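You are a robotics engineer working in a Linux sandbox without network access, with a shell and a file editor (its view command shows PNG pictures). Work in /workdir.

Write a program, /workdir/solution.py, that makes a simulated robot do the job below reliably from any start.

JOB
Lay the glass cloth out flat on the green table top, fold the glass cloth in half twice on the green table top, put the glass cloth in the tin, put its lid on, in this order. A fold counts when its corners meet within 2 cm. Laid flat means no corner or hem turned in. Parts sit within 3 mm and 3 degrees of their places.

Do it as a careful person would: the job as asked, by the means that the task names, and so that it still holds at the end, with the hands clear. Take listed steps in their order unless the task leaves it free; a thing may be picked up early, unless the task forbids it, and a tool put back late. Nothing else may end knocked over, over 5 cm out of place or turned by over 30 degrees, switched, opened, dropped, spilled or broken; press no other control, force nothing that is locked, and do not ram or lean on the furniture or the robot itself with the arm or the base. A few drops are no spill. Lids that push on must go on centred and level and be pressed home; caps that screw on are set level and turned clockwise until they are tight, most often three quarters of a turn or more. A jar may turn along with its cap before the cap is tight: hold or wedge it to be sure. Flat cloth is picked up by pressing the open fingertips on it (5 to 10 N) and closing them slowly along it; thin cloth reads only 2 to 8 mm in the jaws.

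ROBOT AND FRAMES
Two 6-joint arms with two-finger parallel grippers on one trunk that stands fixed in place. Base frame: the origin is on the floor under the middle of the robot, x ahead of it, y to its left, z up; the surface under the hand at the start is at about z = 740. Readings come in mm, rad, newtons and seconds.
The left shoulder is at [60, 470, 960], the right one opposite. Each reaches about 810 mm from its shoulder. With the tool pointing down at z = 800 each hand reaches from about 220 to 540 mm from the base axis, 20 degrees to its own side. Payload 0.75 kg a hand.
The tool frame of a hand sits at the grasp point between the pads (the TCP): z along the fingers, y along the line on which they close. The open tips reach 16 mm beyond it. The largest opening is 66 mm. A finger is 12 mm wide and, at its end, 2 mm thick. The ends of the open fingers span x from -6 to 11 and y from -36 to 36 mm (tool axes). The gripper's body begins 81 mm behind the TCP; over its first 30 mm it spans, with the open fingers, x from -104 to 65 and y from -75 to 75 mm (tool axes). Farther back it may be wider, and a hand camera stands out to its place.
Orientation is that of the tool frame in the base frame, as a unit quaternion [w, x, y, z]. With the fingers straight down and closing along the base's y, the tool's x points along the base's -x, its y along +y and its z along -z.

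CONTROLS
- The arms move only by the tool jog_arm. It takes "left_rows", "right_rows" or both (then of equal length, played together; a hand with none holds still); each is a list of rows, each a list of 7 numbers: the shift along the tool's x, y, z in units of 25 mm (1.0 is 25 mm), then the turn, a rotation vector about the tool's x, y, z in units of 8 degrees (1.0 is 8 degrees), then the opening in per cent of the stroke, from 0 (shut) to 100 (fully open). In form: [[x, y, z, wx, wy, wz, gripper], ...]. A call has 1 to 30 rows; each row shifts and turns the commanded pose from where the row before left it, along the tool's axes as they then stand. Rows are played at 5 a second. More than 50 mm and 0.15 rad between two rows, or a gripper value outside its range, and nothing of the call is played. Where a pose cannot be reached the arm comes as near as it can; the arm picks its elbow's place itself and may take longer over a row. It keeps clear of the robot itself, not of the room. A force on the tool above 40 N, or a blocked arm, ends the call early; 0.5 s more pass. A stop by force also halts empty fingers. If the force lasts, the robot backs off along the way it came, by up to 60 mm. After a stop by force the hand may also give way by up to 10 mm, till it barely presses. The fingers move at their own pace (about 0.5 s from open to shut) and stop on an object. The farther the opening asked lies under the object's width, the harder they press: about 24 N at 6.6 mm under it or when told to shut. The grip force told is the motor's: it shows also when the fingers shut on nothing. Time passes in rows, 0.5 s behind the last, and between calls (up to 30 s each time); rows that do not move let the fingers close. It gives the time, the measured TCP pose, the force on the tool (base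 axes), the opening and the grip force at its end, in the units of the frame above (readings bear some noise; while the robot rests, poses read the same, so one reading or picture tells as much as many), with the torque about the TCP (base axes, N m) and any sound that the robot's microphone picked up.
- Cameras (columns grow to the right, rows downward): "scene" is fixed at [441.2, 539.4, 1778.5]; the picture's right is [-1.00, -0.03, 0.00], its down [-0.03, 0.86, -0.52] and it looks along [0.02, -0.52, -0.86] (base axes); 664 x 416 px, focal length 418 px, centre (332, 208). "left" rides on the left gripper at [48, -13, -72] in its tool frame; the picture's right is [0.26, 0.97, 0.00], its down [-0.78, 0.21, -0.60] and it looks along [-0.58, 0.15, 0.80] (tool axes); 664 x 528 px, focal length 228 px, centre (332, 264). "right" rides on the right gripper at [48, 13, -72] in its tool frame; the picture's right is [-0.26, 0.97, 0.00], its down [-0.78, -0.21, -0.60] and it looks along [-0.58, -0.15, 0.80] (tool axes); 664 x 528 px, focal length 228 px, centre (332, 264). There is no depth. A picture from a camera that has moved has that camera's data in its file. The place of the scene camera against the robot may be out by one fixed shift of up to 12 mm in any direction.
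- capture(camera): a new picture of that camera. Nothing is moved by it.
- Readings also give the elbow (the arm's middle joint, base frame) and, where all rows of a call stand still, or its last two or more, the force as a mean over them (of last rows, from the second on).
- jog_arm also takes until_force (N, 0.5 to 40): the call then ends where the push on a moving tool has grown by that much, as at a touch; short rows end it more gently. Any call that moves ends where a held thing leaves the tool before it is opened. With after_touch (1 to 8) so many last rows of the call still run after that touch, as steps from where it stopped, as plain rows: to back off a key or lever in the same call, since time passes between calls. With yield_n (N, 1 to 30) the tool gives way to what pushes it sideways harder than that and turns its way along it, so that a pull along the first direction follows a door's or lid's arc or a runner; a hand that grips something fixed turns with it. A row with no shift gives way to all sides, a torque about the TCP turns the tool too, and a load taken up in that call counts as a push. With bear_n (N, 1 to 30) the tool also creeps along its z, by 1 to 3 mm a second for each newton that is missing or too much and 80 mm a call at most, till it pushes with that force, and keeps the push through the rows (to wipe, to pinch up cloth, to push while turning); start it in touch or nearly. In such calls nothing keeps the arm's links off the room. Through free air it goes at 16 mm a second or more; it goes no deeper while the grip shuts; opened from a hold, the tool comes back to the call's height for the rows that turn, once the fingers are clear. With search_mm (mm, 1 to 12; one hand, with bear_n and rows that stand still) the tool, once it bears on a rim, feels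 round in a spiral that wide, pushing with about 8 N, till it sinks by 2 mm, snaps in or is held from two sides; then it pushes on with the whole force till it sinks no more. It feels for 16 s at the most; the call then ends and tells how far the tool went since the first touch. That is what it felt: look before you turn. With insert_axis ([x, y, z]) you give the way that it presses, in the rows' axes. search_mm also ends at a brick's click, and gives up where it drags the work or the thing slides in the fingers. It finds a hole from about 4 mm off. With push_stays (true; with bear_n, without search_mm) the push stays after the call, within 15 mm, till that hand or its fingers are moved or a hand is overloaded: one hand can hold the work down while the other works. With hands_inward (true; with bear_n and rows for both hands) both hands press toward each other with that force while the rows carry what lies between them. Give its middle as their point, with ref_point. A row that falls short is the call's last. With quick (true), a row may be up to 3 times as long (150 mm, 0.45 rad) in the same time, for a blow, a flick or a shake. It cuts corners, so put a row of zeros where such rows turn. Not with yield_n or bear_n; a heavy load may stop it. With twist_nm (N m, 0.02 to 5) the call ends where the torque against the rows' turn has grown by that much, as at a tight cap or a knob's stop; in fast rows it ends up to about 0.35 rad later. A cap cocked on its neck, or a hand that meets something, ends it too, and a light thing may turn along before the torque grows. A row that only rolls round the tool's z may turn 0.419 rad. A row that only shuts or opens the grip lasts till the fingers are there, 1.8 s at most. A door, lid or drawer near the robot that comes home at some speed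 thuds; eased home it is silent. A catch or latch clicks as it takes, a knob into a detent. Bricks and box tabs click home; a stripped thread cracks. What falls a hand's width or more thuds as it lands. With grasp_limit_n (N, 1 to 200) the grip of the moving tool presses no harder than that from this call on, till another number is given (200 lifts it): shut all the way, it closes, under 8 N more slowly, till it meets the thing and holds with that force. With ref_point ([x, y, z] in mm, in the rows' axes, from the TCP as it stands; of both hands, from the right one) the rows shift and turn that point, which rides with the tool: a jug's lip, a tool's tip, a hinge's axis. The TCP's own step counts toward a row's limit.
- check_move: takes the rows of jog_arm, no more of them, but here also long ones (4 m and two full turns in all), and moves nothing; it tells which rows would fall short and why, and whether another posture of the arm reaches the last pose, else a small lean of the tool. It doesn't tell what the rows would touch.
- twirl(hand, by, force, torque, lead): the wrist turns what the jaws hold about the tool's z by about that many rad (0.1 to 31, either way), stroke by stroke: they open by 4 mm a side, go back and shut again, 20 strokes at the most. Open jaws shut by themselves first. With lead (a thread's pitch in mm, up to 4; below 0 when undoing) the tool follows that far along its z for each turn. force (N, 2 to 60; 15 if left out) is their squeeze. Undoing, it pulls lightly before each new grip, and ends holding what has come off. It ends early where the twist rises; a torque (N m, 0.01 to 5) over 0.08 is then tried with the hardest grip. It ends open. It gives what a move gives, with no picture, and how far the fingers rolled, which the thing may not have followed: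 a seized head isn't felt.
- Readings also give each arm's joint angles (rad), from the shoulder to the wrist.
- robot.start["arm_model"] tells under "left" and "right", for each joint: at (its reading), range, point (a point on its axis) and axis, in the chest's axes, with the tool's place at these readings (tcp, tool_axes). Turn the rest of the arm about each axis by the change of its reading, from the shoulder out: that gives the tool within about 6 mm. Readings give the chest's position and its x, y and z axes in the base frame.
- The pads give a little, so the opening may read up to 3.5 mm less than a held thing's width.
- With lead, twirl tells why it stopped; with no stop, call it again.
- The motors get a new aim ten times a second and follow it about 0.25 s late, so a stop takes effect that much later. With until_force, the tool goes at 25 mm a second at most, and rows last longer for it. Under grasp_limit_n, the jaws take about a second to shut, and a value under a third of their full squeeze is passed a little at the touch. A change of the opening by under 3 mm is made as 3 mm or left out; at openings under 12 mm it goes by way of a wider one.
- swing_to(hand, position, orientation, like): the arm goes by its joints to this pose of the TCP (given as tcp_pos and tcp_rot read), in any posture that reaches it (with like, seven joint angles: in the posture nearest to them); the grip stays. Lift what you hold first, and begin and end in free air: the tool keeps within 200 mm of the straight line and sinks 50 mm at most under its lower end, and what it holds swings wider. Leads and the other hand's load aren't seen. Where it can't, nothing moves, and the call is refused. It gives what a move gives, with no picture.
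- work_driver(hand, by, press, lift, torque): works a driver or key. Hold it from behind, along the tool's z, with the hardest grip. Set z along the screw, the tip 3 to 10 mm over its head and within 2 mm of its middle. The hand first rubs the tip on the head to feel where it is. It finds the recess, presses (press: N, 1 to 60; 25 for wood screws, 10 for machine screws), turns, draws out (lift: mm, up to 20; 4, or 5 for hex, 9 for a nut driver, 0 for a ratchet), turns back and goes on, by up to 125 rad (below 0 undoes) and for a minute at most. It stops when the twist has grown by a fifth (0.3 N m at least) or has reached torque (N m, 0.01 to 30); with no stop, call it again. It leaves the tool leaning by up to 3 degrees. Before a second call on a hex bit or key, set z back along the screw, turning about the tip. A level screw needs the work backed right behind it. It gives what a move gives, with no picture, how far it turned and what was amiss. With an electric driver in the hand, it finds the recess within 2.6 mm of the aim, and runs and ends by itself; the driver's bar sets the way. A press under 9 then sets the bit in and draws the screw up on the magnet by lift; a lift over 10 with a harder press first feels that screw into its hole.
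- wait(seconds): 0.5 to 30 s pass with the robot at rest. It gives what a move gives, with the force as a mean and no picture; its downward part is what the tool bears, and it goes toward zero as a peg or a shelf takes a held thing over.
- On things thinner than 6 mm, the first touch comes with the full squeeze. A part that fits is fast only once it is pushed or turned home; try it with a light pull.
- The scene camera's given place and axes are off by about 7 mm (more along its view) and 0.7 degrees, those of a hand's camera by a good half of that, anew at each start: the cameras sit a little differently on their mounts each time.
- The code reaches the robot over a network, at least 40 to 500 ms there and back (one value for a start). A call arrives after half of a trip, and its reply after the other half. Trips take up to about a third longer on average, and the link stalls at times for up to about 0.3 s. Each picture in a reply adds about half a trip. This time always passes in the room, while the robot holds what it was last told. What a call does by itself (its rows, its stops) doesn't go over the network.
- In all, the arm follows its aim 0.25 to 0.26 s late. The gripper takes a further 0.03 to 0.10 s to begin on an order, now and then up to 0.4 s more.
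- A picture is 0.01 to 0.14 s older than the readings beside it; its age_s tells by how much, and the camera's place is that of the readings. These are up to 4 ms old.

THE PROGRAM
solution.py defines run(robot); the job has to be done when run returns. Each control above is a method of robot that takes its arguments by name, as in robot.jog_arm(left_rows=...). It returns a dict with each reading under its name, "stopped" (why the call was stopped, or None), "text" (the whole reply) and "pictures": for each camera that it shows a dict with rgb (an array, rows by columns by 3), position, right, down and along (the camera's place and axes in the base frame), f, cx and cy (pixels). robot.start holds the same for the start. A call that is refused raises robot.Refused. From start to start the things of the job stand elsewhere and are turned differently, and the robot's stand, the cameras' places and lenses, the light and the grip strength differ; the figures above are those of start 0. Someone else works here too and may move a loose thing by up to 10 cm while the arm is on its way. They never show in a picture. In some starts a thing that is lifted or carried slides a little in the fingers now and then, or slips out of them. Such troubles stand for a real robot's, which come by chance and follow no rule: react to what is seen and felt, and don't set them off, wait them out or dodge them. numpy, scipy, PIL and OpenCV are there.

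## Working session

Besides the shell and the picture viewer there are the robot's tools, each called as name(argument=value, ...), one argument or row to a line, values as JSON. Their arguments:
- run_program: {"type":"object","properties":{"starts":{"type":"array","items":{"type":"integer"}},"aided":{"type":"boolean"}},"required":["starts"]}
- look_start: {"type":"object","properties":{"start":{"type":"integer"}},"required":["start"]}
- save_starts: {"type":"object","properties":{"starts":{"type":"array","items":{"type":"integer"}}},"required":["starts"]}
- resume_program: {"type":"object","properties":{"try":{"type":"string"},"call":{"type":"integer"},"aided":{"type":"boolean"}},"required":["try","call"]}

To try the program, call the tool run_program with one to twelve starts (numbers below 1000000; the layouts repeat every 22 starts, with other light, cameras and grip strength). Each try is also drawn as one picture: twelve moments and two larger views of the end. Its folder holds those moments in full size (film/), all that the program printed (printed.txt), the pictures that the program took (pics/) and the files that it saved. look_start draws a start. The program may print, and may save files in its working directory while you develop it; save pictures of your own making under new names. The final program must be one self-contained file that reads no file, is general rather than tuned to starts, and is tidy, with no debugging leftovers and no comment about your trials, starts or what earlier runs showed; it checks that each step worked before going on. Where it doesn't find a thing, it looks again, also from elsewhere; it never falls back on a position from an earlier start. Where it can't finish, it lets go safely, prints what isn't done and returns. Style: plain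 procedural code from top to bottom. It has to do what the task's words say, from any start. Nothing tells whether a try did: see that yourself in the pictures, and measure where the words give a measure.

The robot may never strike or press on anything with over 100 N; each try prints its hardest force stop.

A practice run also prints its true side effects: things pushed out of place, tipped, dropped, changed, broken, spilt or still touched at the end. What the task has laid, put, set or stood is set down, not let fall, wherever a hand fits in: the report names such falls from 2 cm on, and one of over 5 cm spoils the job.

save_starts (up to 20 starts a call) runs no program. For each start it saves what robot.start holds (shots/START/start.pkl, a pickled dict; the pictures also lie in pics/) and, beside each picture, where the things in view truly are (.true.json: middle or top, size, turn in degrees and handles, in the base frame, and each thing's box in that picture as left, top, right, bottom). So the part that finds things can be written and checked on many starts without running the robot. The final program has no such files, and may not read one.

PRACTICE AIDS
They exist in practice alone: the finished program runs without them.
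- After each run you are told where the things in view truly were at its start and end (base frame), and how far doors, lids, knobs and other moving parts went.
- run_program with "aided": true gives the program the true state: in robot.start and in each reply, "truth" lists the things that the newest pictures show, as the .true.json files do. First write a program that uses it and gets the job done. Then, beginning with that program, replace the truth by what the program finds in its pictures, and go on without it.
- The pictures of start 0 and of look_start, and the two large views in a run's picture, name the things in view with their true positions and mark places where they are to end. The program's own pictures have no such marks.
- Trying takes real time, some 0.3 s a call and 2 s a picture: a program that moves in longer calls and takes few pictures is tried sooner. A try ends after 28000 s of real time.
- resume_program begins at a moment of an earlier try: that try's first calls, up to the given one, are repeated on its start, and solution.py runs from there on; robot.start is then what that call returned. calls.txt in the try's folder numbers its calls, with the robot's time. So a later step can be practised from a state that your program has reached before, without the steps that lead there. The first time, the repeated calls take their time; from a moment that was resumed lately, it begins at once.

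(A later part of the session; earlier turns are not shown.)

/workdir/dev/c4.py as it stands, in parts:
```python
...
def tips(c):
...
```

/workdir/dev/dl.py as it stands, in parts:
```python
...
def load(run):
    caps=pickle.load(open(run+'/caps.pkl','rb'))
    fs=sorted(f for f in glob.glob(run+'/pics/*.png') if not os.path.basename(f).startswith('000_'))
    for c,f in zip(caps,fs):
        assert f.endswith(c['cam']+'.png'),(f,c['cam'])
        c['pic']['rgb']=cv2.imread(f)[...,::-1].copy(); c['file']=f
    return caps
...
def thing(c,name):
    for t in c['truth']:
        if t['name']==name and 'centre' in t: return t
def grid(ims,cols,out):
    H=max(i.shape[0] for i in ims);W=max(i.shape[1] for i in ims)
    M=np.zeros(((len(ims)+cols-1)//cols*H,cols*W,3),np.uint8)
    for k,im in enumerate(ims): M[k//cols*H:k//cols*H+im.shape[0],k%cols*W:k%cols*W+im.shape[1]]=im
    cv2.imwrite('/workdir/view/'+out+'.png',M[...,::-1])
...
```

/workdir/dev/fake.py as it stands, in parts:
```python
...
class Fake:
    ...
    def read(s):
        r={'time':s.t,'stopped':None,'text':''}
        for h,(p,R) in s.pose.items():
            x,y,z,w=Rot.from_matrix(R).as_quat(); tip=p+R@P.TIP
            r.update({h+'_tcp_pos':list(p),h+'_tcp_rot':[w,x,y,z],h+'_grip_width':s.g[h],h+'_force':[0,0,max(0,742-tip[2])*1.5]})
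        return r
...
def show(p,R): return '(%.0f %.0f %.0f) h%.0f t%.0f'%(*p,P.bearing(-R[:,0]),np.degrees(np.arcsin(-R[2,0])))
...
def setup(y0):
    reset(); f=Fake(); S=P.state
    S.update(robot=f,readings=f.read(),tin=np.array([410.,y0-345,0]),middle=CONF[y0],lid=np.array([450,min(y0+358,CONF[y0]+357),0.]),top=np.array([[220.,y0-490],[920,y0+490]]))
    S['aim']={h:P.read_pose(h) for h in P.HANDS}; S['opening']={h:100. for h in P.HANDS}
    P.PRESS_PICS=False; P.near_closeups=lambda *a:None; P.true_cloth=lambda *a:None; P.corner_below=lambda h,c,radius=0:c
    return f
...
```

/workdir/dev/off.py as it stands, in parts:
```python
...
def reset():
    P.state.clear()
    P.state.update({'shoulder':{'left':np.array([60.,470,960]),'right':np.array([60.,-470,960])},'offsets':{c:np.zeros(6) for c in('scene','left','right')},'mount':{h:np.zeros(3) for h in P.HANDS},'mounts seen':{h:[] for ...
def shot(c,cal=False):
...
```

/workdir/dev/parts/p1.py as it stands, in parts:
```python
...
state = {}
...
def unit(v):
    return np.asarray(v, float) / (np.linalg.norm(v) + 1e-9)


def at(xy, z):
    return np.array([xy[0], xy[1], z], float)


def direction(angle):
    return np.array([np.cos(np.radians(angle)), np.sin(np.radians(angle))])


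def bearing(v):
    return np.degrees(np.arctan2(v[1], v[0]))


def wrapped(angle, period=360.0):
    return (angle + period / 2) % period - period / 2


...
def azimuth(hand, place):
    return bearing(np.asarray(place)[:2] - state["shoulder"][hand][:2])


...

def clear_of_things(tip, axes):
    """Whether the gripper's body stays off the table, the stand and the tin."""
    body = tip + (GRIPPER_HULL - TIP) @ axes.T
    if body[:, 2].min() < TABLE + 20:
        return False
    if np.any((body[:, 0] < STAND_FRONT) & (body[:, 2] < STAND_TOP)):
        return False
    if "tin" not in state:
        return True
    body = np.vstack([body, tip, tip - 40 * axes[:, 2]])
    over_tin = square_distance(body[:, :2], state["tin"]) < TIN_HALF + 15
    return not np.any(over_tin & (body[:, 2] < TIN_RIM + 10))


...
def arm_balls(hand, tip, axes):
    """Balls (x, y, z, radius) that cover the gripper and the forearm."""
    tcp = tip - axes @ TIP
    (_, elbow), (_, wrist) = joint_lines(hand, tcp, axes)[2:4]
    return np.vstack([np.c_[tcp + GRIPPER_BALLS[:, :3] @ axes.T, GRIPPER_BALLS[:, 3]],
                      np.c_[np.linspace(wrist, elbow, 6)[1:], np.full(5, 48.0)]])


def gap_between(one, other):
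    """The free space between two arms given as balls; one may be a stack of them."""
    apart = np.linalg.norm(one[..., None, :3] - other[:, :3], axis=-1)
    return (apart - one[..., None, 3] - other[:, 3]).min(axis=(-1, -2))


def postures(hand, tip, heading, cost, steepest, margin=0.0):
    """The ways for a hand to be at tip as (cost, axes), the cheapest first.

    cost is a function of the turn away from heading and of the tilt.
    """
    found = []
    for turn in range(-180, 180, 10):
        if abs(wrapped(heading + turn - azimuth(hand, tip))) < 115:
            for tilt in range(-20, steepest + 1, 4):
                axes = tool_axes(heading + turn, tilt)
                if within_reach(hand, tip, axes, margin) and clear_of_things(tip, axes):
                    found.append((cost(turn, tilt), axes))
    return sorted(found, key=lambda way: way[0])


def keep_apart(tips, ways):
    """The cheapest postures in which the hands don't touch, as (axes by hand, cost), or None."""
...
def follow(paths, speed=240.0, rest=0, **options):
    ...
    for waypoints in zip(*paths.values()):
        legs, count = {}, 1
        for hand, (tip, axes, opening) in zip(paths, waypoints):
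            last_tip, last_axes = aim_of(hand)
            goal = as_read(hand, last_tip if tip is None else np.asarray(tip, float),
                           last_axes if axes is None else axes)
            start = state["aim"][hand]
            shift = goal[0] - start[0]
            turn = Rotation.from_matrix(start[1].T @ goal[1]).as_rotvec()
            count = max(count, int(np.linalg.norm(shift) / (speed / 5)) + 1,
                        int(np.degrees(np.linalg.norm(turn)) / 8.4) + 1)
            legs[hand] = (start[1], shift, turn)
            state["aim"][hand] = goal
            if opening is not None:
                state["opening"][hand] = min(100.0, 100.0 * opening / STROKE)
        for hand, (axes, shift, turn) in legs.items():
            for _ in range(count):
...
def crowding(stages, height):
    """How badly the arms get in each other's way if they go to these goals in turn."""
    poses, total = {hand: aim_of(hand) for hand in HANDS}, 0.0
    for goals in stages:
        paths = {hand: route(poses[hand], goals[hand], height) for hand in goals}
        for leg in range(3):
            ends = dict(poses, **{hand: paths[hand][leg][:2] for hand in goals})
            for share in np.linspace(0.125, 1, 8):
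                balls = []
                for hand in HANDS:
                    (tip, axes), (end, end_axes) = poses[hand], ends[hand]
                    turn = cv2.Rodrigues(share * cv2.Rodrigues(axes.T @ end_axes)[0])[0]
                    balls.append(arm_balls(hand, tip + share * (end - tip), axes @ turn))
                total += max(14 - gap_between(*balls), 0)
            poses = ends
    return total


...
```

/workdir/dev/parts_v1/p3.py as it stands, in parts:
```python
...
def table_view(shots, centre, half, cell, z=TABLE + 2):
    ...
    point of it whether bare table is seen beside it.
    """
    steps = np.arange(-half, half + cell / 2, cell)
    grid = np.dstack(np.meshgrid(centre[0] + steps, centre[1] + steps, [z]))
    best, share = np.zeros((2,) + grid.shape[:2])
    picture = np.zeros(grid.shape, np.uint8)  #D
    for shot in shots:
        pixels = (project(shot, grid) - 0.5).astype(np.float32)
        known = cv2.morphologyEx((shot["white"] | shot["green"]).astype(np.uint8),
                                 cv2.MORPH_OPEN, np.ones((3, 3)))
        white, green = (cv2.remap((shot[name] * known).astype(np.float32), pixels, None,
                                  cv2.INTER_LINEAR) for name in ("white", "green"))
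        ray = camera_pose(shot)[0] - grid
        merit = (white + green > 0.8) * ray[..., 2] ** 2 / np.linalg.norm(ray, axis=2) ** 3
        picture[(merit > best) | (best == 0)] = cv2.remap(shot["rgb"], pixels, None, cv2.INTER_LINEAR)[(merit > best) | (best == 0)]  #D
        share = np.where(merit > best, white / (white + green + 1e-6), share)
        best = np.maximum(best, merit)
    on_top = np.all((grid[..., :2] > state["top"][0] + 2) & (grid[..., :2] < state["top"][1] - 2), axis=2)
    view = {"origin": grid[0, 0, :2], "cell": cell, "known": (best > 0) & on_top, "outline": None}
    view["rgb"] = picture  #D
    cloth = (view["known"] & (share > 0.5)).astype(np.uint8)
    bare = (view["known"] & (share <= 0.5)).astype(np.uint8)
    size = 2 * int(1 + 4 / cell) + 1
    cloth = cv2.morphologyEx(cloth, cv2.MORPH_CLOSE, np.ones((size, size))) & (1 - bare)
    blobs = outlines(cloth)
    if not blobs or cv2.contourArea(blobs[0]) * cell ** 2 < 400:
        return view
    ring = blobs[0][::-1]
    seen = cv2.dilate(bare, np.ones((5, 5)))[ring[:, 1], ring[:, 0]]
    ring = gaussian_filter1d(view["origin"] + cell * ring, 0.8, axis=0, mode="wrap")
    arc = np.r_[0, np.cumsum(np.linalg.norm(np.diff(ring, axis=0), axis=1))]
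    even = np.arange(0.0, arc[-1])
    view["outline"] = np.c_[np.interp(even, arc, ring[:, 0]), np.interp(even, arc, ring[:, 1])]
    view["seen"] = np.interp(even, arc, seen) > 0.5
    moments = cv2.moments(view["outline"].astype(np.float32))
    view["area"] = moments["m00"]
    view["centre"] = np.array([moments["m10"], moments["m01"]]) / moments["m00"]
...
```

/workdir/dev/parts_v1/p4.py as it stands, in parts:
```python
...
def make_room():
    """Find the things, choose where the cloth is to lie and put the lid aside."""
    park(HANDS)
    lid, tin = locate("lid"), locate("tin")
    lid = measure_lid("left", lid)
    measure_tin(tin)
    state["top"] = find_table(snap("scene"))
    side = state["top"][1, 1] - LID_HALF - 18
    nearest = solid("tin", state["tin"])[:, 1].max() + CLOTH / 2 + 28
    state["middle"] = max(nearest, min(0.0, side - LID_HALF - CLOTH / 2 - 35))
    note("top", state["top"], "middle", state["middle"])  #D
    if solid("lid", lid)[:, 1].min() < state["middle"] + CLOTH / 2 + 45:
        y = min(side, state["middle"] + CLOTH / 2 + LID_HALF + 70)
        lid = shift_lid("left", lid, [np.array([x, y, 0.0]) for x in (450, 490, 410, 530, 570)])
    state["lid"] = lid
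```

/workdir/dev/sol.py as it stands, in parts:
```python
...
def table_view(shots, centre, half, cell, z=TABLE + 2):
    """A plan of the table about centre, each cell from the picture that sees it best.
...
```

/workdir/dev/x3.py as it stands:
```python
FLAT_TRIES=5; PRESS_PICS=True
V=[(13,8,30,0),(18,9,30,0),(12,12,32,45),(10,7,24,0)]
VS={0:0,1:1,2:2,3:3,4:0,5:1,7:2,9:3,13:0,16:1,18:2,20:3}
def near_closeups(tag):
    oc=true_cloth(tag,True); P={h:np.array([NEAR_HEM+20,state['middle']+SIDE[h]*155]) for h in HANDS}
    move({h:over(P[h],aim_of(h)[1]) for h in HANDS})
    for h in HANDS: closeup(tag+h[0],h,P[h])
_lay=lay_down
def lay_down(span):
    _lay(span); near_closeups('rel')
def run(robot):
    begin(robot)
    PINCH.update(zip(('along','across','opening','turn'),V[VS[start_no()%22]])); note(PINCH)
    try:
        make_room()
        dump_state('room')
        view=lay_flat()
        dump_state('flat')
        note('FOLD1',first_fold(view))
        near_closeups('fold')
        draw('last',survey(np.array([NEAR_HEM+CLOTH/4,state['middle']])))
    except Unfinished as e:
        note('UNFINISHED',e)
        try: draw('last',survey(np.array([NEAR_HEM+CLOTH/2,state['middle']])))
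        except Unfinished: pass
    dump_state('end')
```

View /workdir/view/a.png

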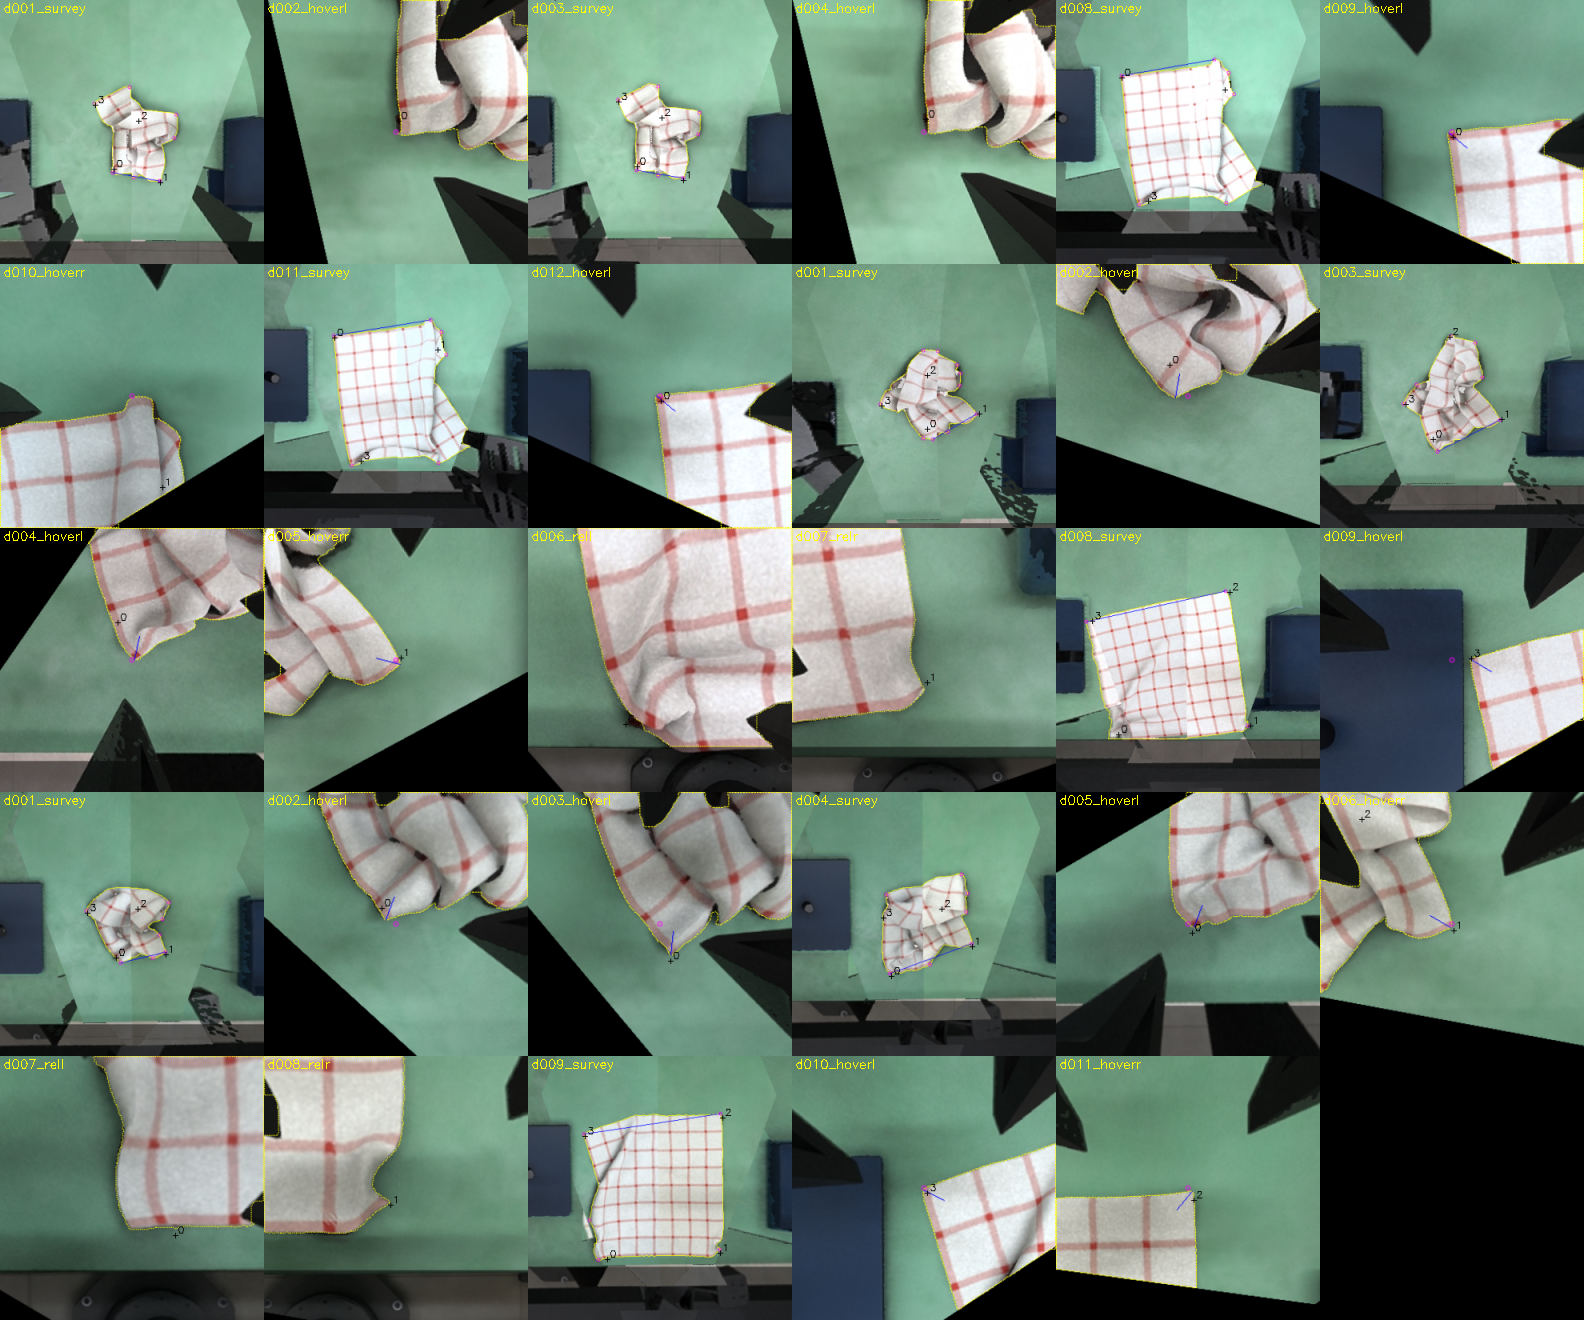

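```bash
cd /workdir && cat > /tmp/t4.py <<'E'
import sys; sys.path.insert(0,'/workdir/dev')
from off import *
ims=[]
for run,t in(('012_start3',151.0),('012_start16',138.1),('012_start1',111.5)):
    caps=dl.load('/workdir/runs/'+run); reset()
    for c in caps[:8]: shot(c,True)
    cs=[c for c in caps if abs(c['read']['time']-t)<.2][-3:]
    shots=[shot(c,True) for c in cs]; m=np.mean(dl.thing(cs[-1],'glass cloth')['own_corners'],axis=0)[:2]
    for s in [[x] for x in shots]+[shots]:
        v=P.table_view(s,m,270,1.35); im=v['rgb'].copy(); im[~v['known']]=im[~v['known']]*.6+[60,0,60]
        for p in v['outline']: u=((p-v['origin'])/v['cell']).astype(int); im[u[1],u[0]]=(255,255,0)
        ims.append(im.transpose(1,0,2)[::-1,::-1])
dl.grid(ims,4,'a')
E
python3 /tmp/t4.py
```

```text
(no output)
```

View /workdir/view/a.png

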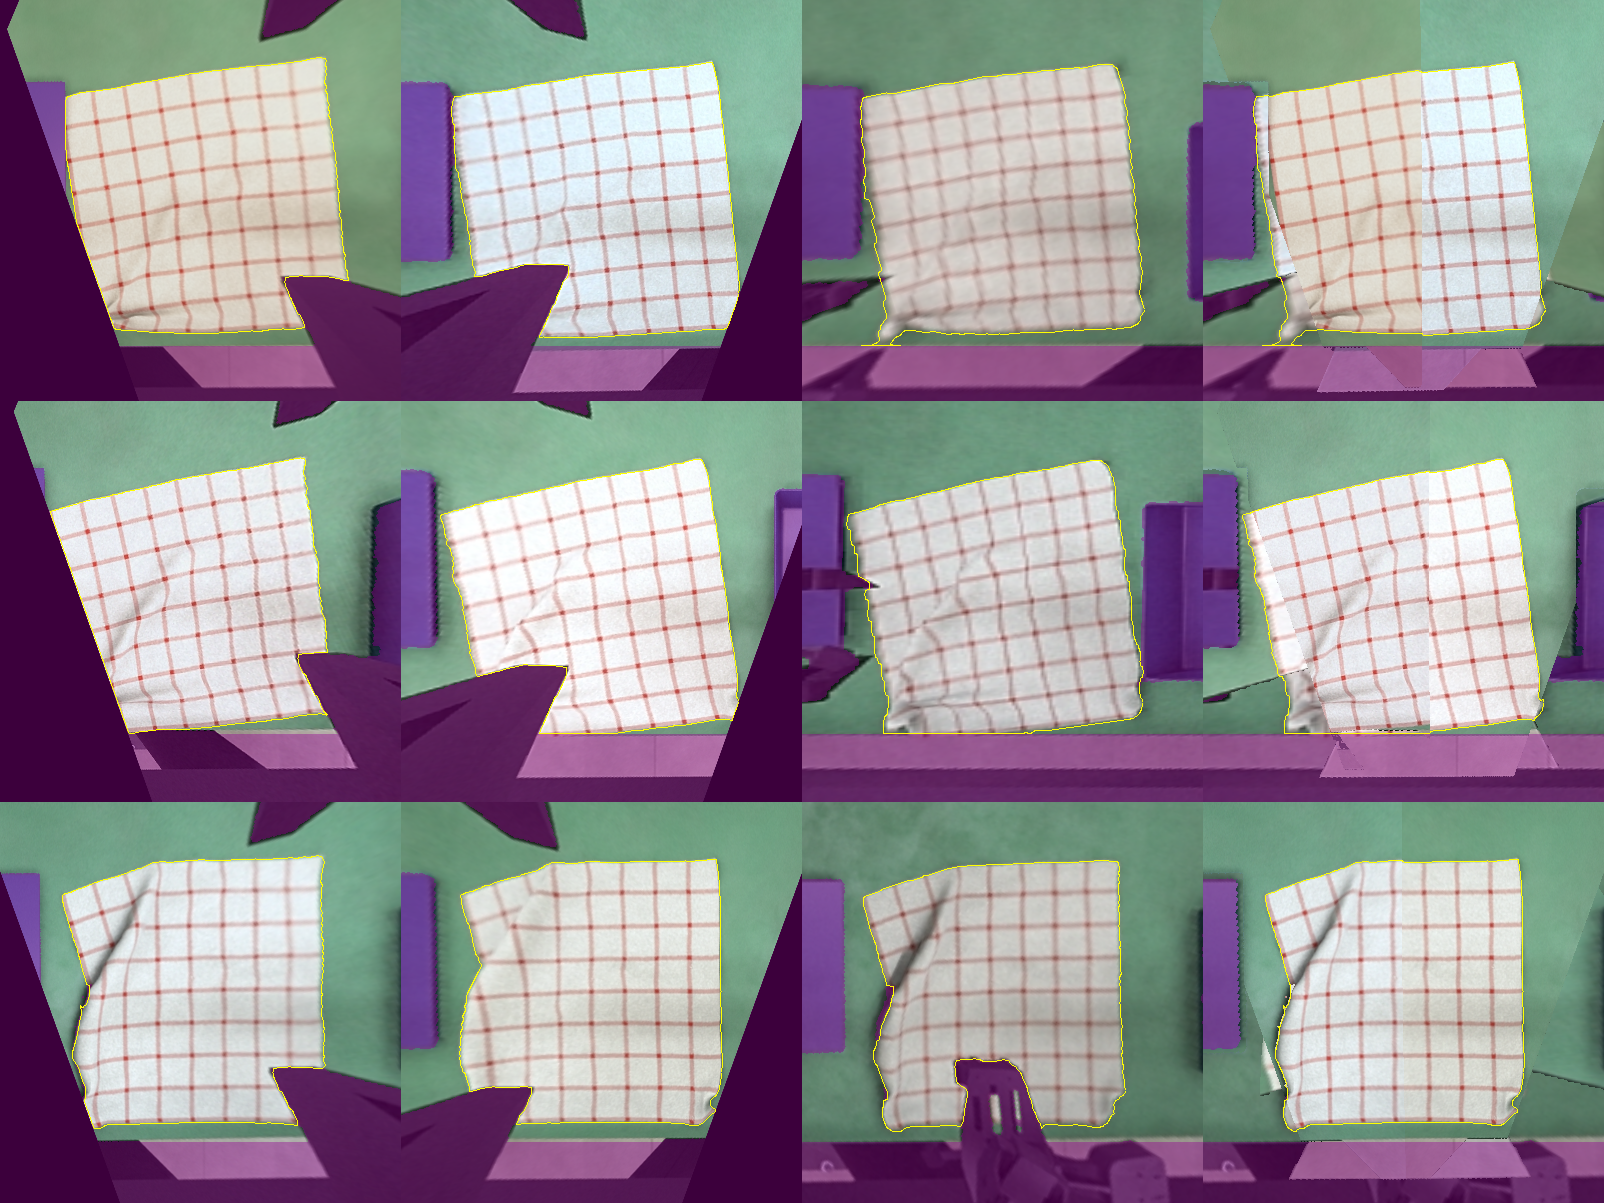

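```bash
cd /workdir && python3 - <<'E'
p=open('dev/parts/p1.py').read()
p=p.replace("azimuth(hand, tip))) < 115:","azimuth(hand, tip))) < 105:")
p=p.replace('''def clear_of_things(''','''def turn_between(hand, start, end):
    """The turn from one pose to another (in tool axes) that does not pass the wrist's stop."""
    turn = Rotation.from_matrix(start[1].T @ end[1]).as_rotvec()
    (base, roll), (last_base, last_roll) = (
        (azimuth(hand, tip), wrapped(bearing(axes[:, 1]) - 90 - azimuth(hand, tip)))
        for tip, axes in (start[:2], end[:2]))
    if abs(wrapped(last_base - base) + last_roll - roll) > 180:
        turn -= 2 * np.pi * unit(turn)
    return turn


def clear_of_things(''')
p=p.replace("turn = Rotation.from_matrix(start[1].T @ goal[1]).as_rotvec()","turn = turn_between(hand, start, goal)")
p=p.replace("cv2.Rodrigues(share * cv2.Rodrigues(axes.T @ end_axes)[0])[0]","cv2.Rodrigues(share * turn_between(hand, poses[hand], ends[hand]))[0]")
p=p.replace("(tip, axes), (end, end_axes) = poses[hand], ends[hand]","(tip, axes), end = poses[hand], ends[hand][0]")
open('dev/parts/p1.py','w').write(p)
p=open('dev/parts/p3.py').read()
p=p.replace('''        known = cv2.morphologyEx((shot["white"] | shot["green"]).astype(np.uint8),
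                                 cv2.MORPH_OPEN, np.ones((3, 3)))
        white, green = (cv2.remap((shot[name] * known).astype(np.float32), pixels, None,
                                  cv2.INTER_LINEAR) for name in ("white", "green"))
''','''        tinware = cv2.morphologyEx(shot["blue"].astype(np.uint8), cv2.MORPH_OPEN, np.ones((7, 7)))
        masks = shot["white"], shot["green"] | (tinware > 0)
        known = cv2.morphologyEx((masks[0] | masks[1]).astype(np.uint8), cv2.MORPH_OPEN, np.ones((3, 3)))
        white, green = (cv2.remap((mask * known).astype(np.float32), pixels, None, cv2.INTER_LINEAR)
                        for mask in masks)
''')
p=p.replace('state["top"][0] + 2)','state["top"][0] - 3)').replace('state["top"][1] - 2)','state["top"][1] + 3)')
p=p.replace("seen = cv2.dilate(bare, np.ones((5, 5)))","seen = cv2.dilate(bare, np.ones((size + 4, size + 4)))")
open('dev/parts/p3.py','w').write(p)
p=open('dev/parts/p4.py').read()
p=p.replace("LID_HALF - 18","LID_HALF - 6").replace("CLOTH / 2 - 35))","CLOTH / 2 - 42))").replace('CLOTH / 2 + 45:','CLOTH / 2 + 60:').replace("LID_HALF + 70)","LID_HALF + 90)")
open('dev/parts/p4.py','w').write(p)
E
dev/build.sh dev/x3.py; for s in 3 7 16 9; do grep -h " top " runs/012_start$s/log.txt | head -1; done; cat > /tmp/t5.py <<'E'
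import sys,time; sys.path.insert(0,'/workdir/dev')
from fake import *
f=setup(-35)
for cx,cy,phi in((330,0,0),(350,0,0),(380,0,0),(380,0,30),(400,0,45),(400,0,60),(410,0,90),(330,-88,0),(330,133,0)):
  P.state['tin']=np.array([410.,min(-380,cy-313) if cy<100 else -180,0])
  for sgn in(1,-1):
   for across in (0,90):
    d=P.direction(phi)*76*sgn; c=np.array([cx,cy]); tips={'left':P.at(c+d,740),'right':P.at(c-d,740)}
    ways={h:P.postures(h,tips[h],phi+across,lambda turn,tilt:tilt**2/30+.3*abs(tilt)+abs(P.wrapped(turn,180)),40,10) for h in P.HANDS}
    pl=P.keep_apart(tips,ways)
    if pl: print(cx,cy,phi,sgn,across,[show(tips[h],R) for h,R in pl[0].items()],round(pl[1]),P.gap_between(*[P.arm_balls(h,tips[h],R) for h,R in pl[0].items()]).round())
E
python3 /tmp/t5.py
```

```text
  8.7 top [[208.1 -536.3] [926.0 460.1]] middle 0.00
 12.7 top [[211.2 -436.0] [931.6 561.0]] middle 32.6
 12.9 top [[209.7 -337.0] [930.5 663.7]] middle 138.6
 11.8 top [[208.0 -637.7] [931.0 365.9]] middle -88.1
330 0 0 1 0 ['(406 0 740) h-130 t24', '(254 0 740) h170 t-0'] 88 39.0
330 0 0 1 90 ['(406 0 740) h-100 t20', '(254 0 740) h90 t16'] 47 37.0
330 0 0 -1 0 ['(254 0 740) h-170 t-0', '(406 0 740) h130 t24'] 88 39.0
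330 0 0 -1 90 ['(254 0 740) h-90 t16', '(406 0 740) h100 t20'] 47 37.0
350 0 0 1 0 ['(426 0 740) h-120 t20', '(274 0 740) h170 t-0'] 89 41.0
350 0 0 1 90 ['(426 0 740) h-100 t16', '(274 0 740) h80 t16'] 47 41.0
350 0 0 -1 0 ['(274 0 740) h-170 t-0', '(426 0 740) h120 t20'] 89 41.0
350 0 0 -1 90 ['(274 0 740) h-80 t16', '(426 0 740) h100 t16'] 47 41.0
380 0 0 1 0 ['(456 0 740) h-40 t12', '(304 0 740) h-0 t32'] 101 34.0
380 0 0 1 90 ['(456 0 740) h-90 t16', '(304 0 740) h80 t20'] 47 37.0
380 0 0 -1 0 ['(304 0 740) h-0 t32', '(456 0 740) h40 t12'] 101 34.0
380 0 0 -1 90 ['(304 0 740) h-80 t20', '(456 0 740) h90 t16'] 47 37.0
380 0 30 1 0 ['(446 38 740) h30 t8', '(314 -38 740) h30 t32'] 52 38.0
380 0 30 1 90 ['(446 38 740) h-70 t16', '(314 -38 740) h110 t16'] 47 41.0
380 0 30 -1 0 ['(314 -38 740) h20 t28', '(446 38 740) h90 t24'] 157 23.0
380 0 30 -1 90 ['(314 -38 740) h-60 t28', '(446 38 740) h100 t32'] 108 33.0
400 0 45 1 0 ['(454 54 740) h45 t-16', '(346 -54 740) h45 t24'] 44 37.0
400 0 45 1 90 ['(454 54 740) h-45 t20', '(346 -54 740) h-45 t-20'] 41 38.0
400 0 45 -1 0 ['(346 -54 740) h5 t40', '(454 54 740) h95 t36'] 235 23.0
400 0 45 -1 90 ['(346 -54 740) h-45 t40', '(454 54 740) h95 t36'] 184 24.0
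400 0 60 1 0 ['(438 66 740) h50 t-16', '(362 -66 740) h60 t24'] 53 38.0
400 0 60 1 90 ['(438 66 740) h-30 t20', '(362 -66 740) h-30 t-20'] 41 38.0
410 0 90 1 0 ['(410 76 740) h50 t-0', '(410 -76 740) h90 t24'] 67 39.0
410 0 90 1 90 ['(410 76 740) h-10 t16', '(410 -76 740) h-0 t-16'] 42 37.0
330 -88 0 1 0 ['(406 -88 740) h-100 t36', '(254 -88 740) h160 t-0'] 154 46.0
330 -88 0 1 90 ['(406 -88 740) h-90 t32', '(254 -88 740) h90 t12'] 55 38.0
330 -88 0 -1 0 ['(254 -88 740) h-50 t8', '(406 -88 740) h-0 t-16'] 68 40.0
330 -88 0 -1 90 ['(254 -88 740) h-90 t16', '(406 -88 740) h100 t20'] 47 37.0
330 133 0 1 0 ['(406 133 740) h-0 t-20', '(254 133 740) h90 t20'] 149 26.0
330 133 0 1 90 ['(406 133 740) h-100 t16', '(254 133 740) h90 t20'] 48 36.0
330 133 0 -1 0 ['(254 133 740) h-160 t-0', '(406 133 740) h80 t40'] 189 24.0
330 133 0 -1 90 ['(254 133 740) h-90 t12', '(406 133 740) h80 t40'] 87 38.0
```

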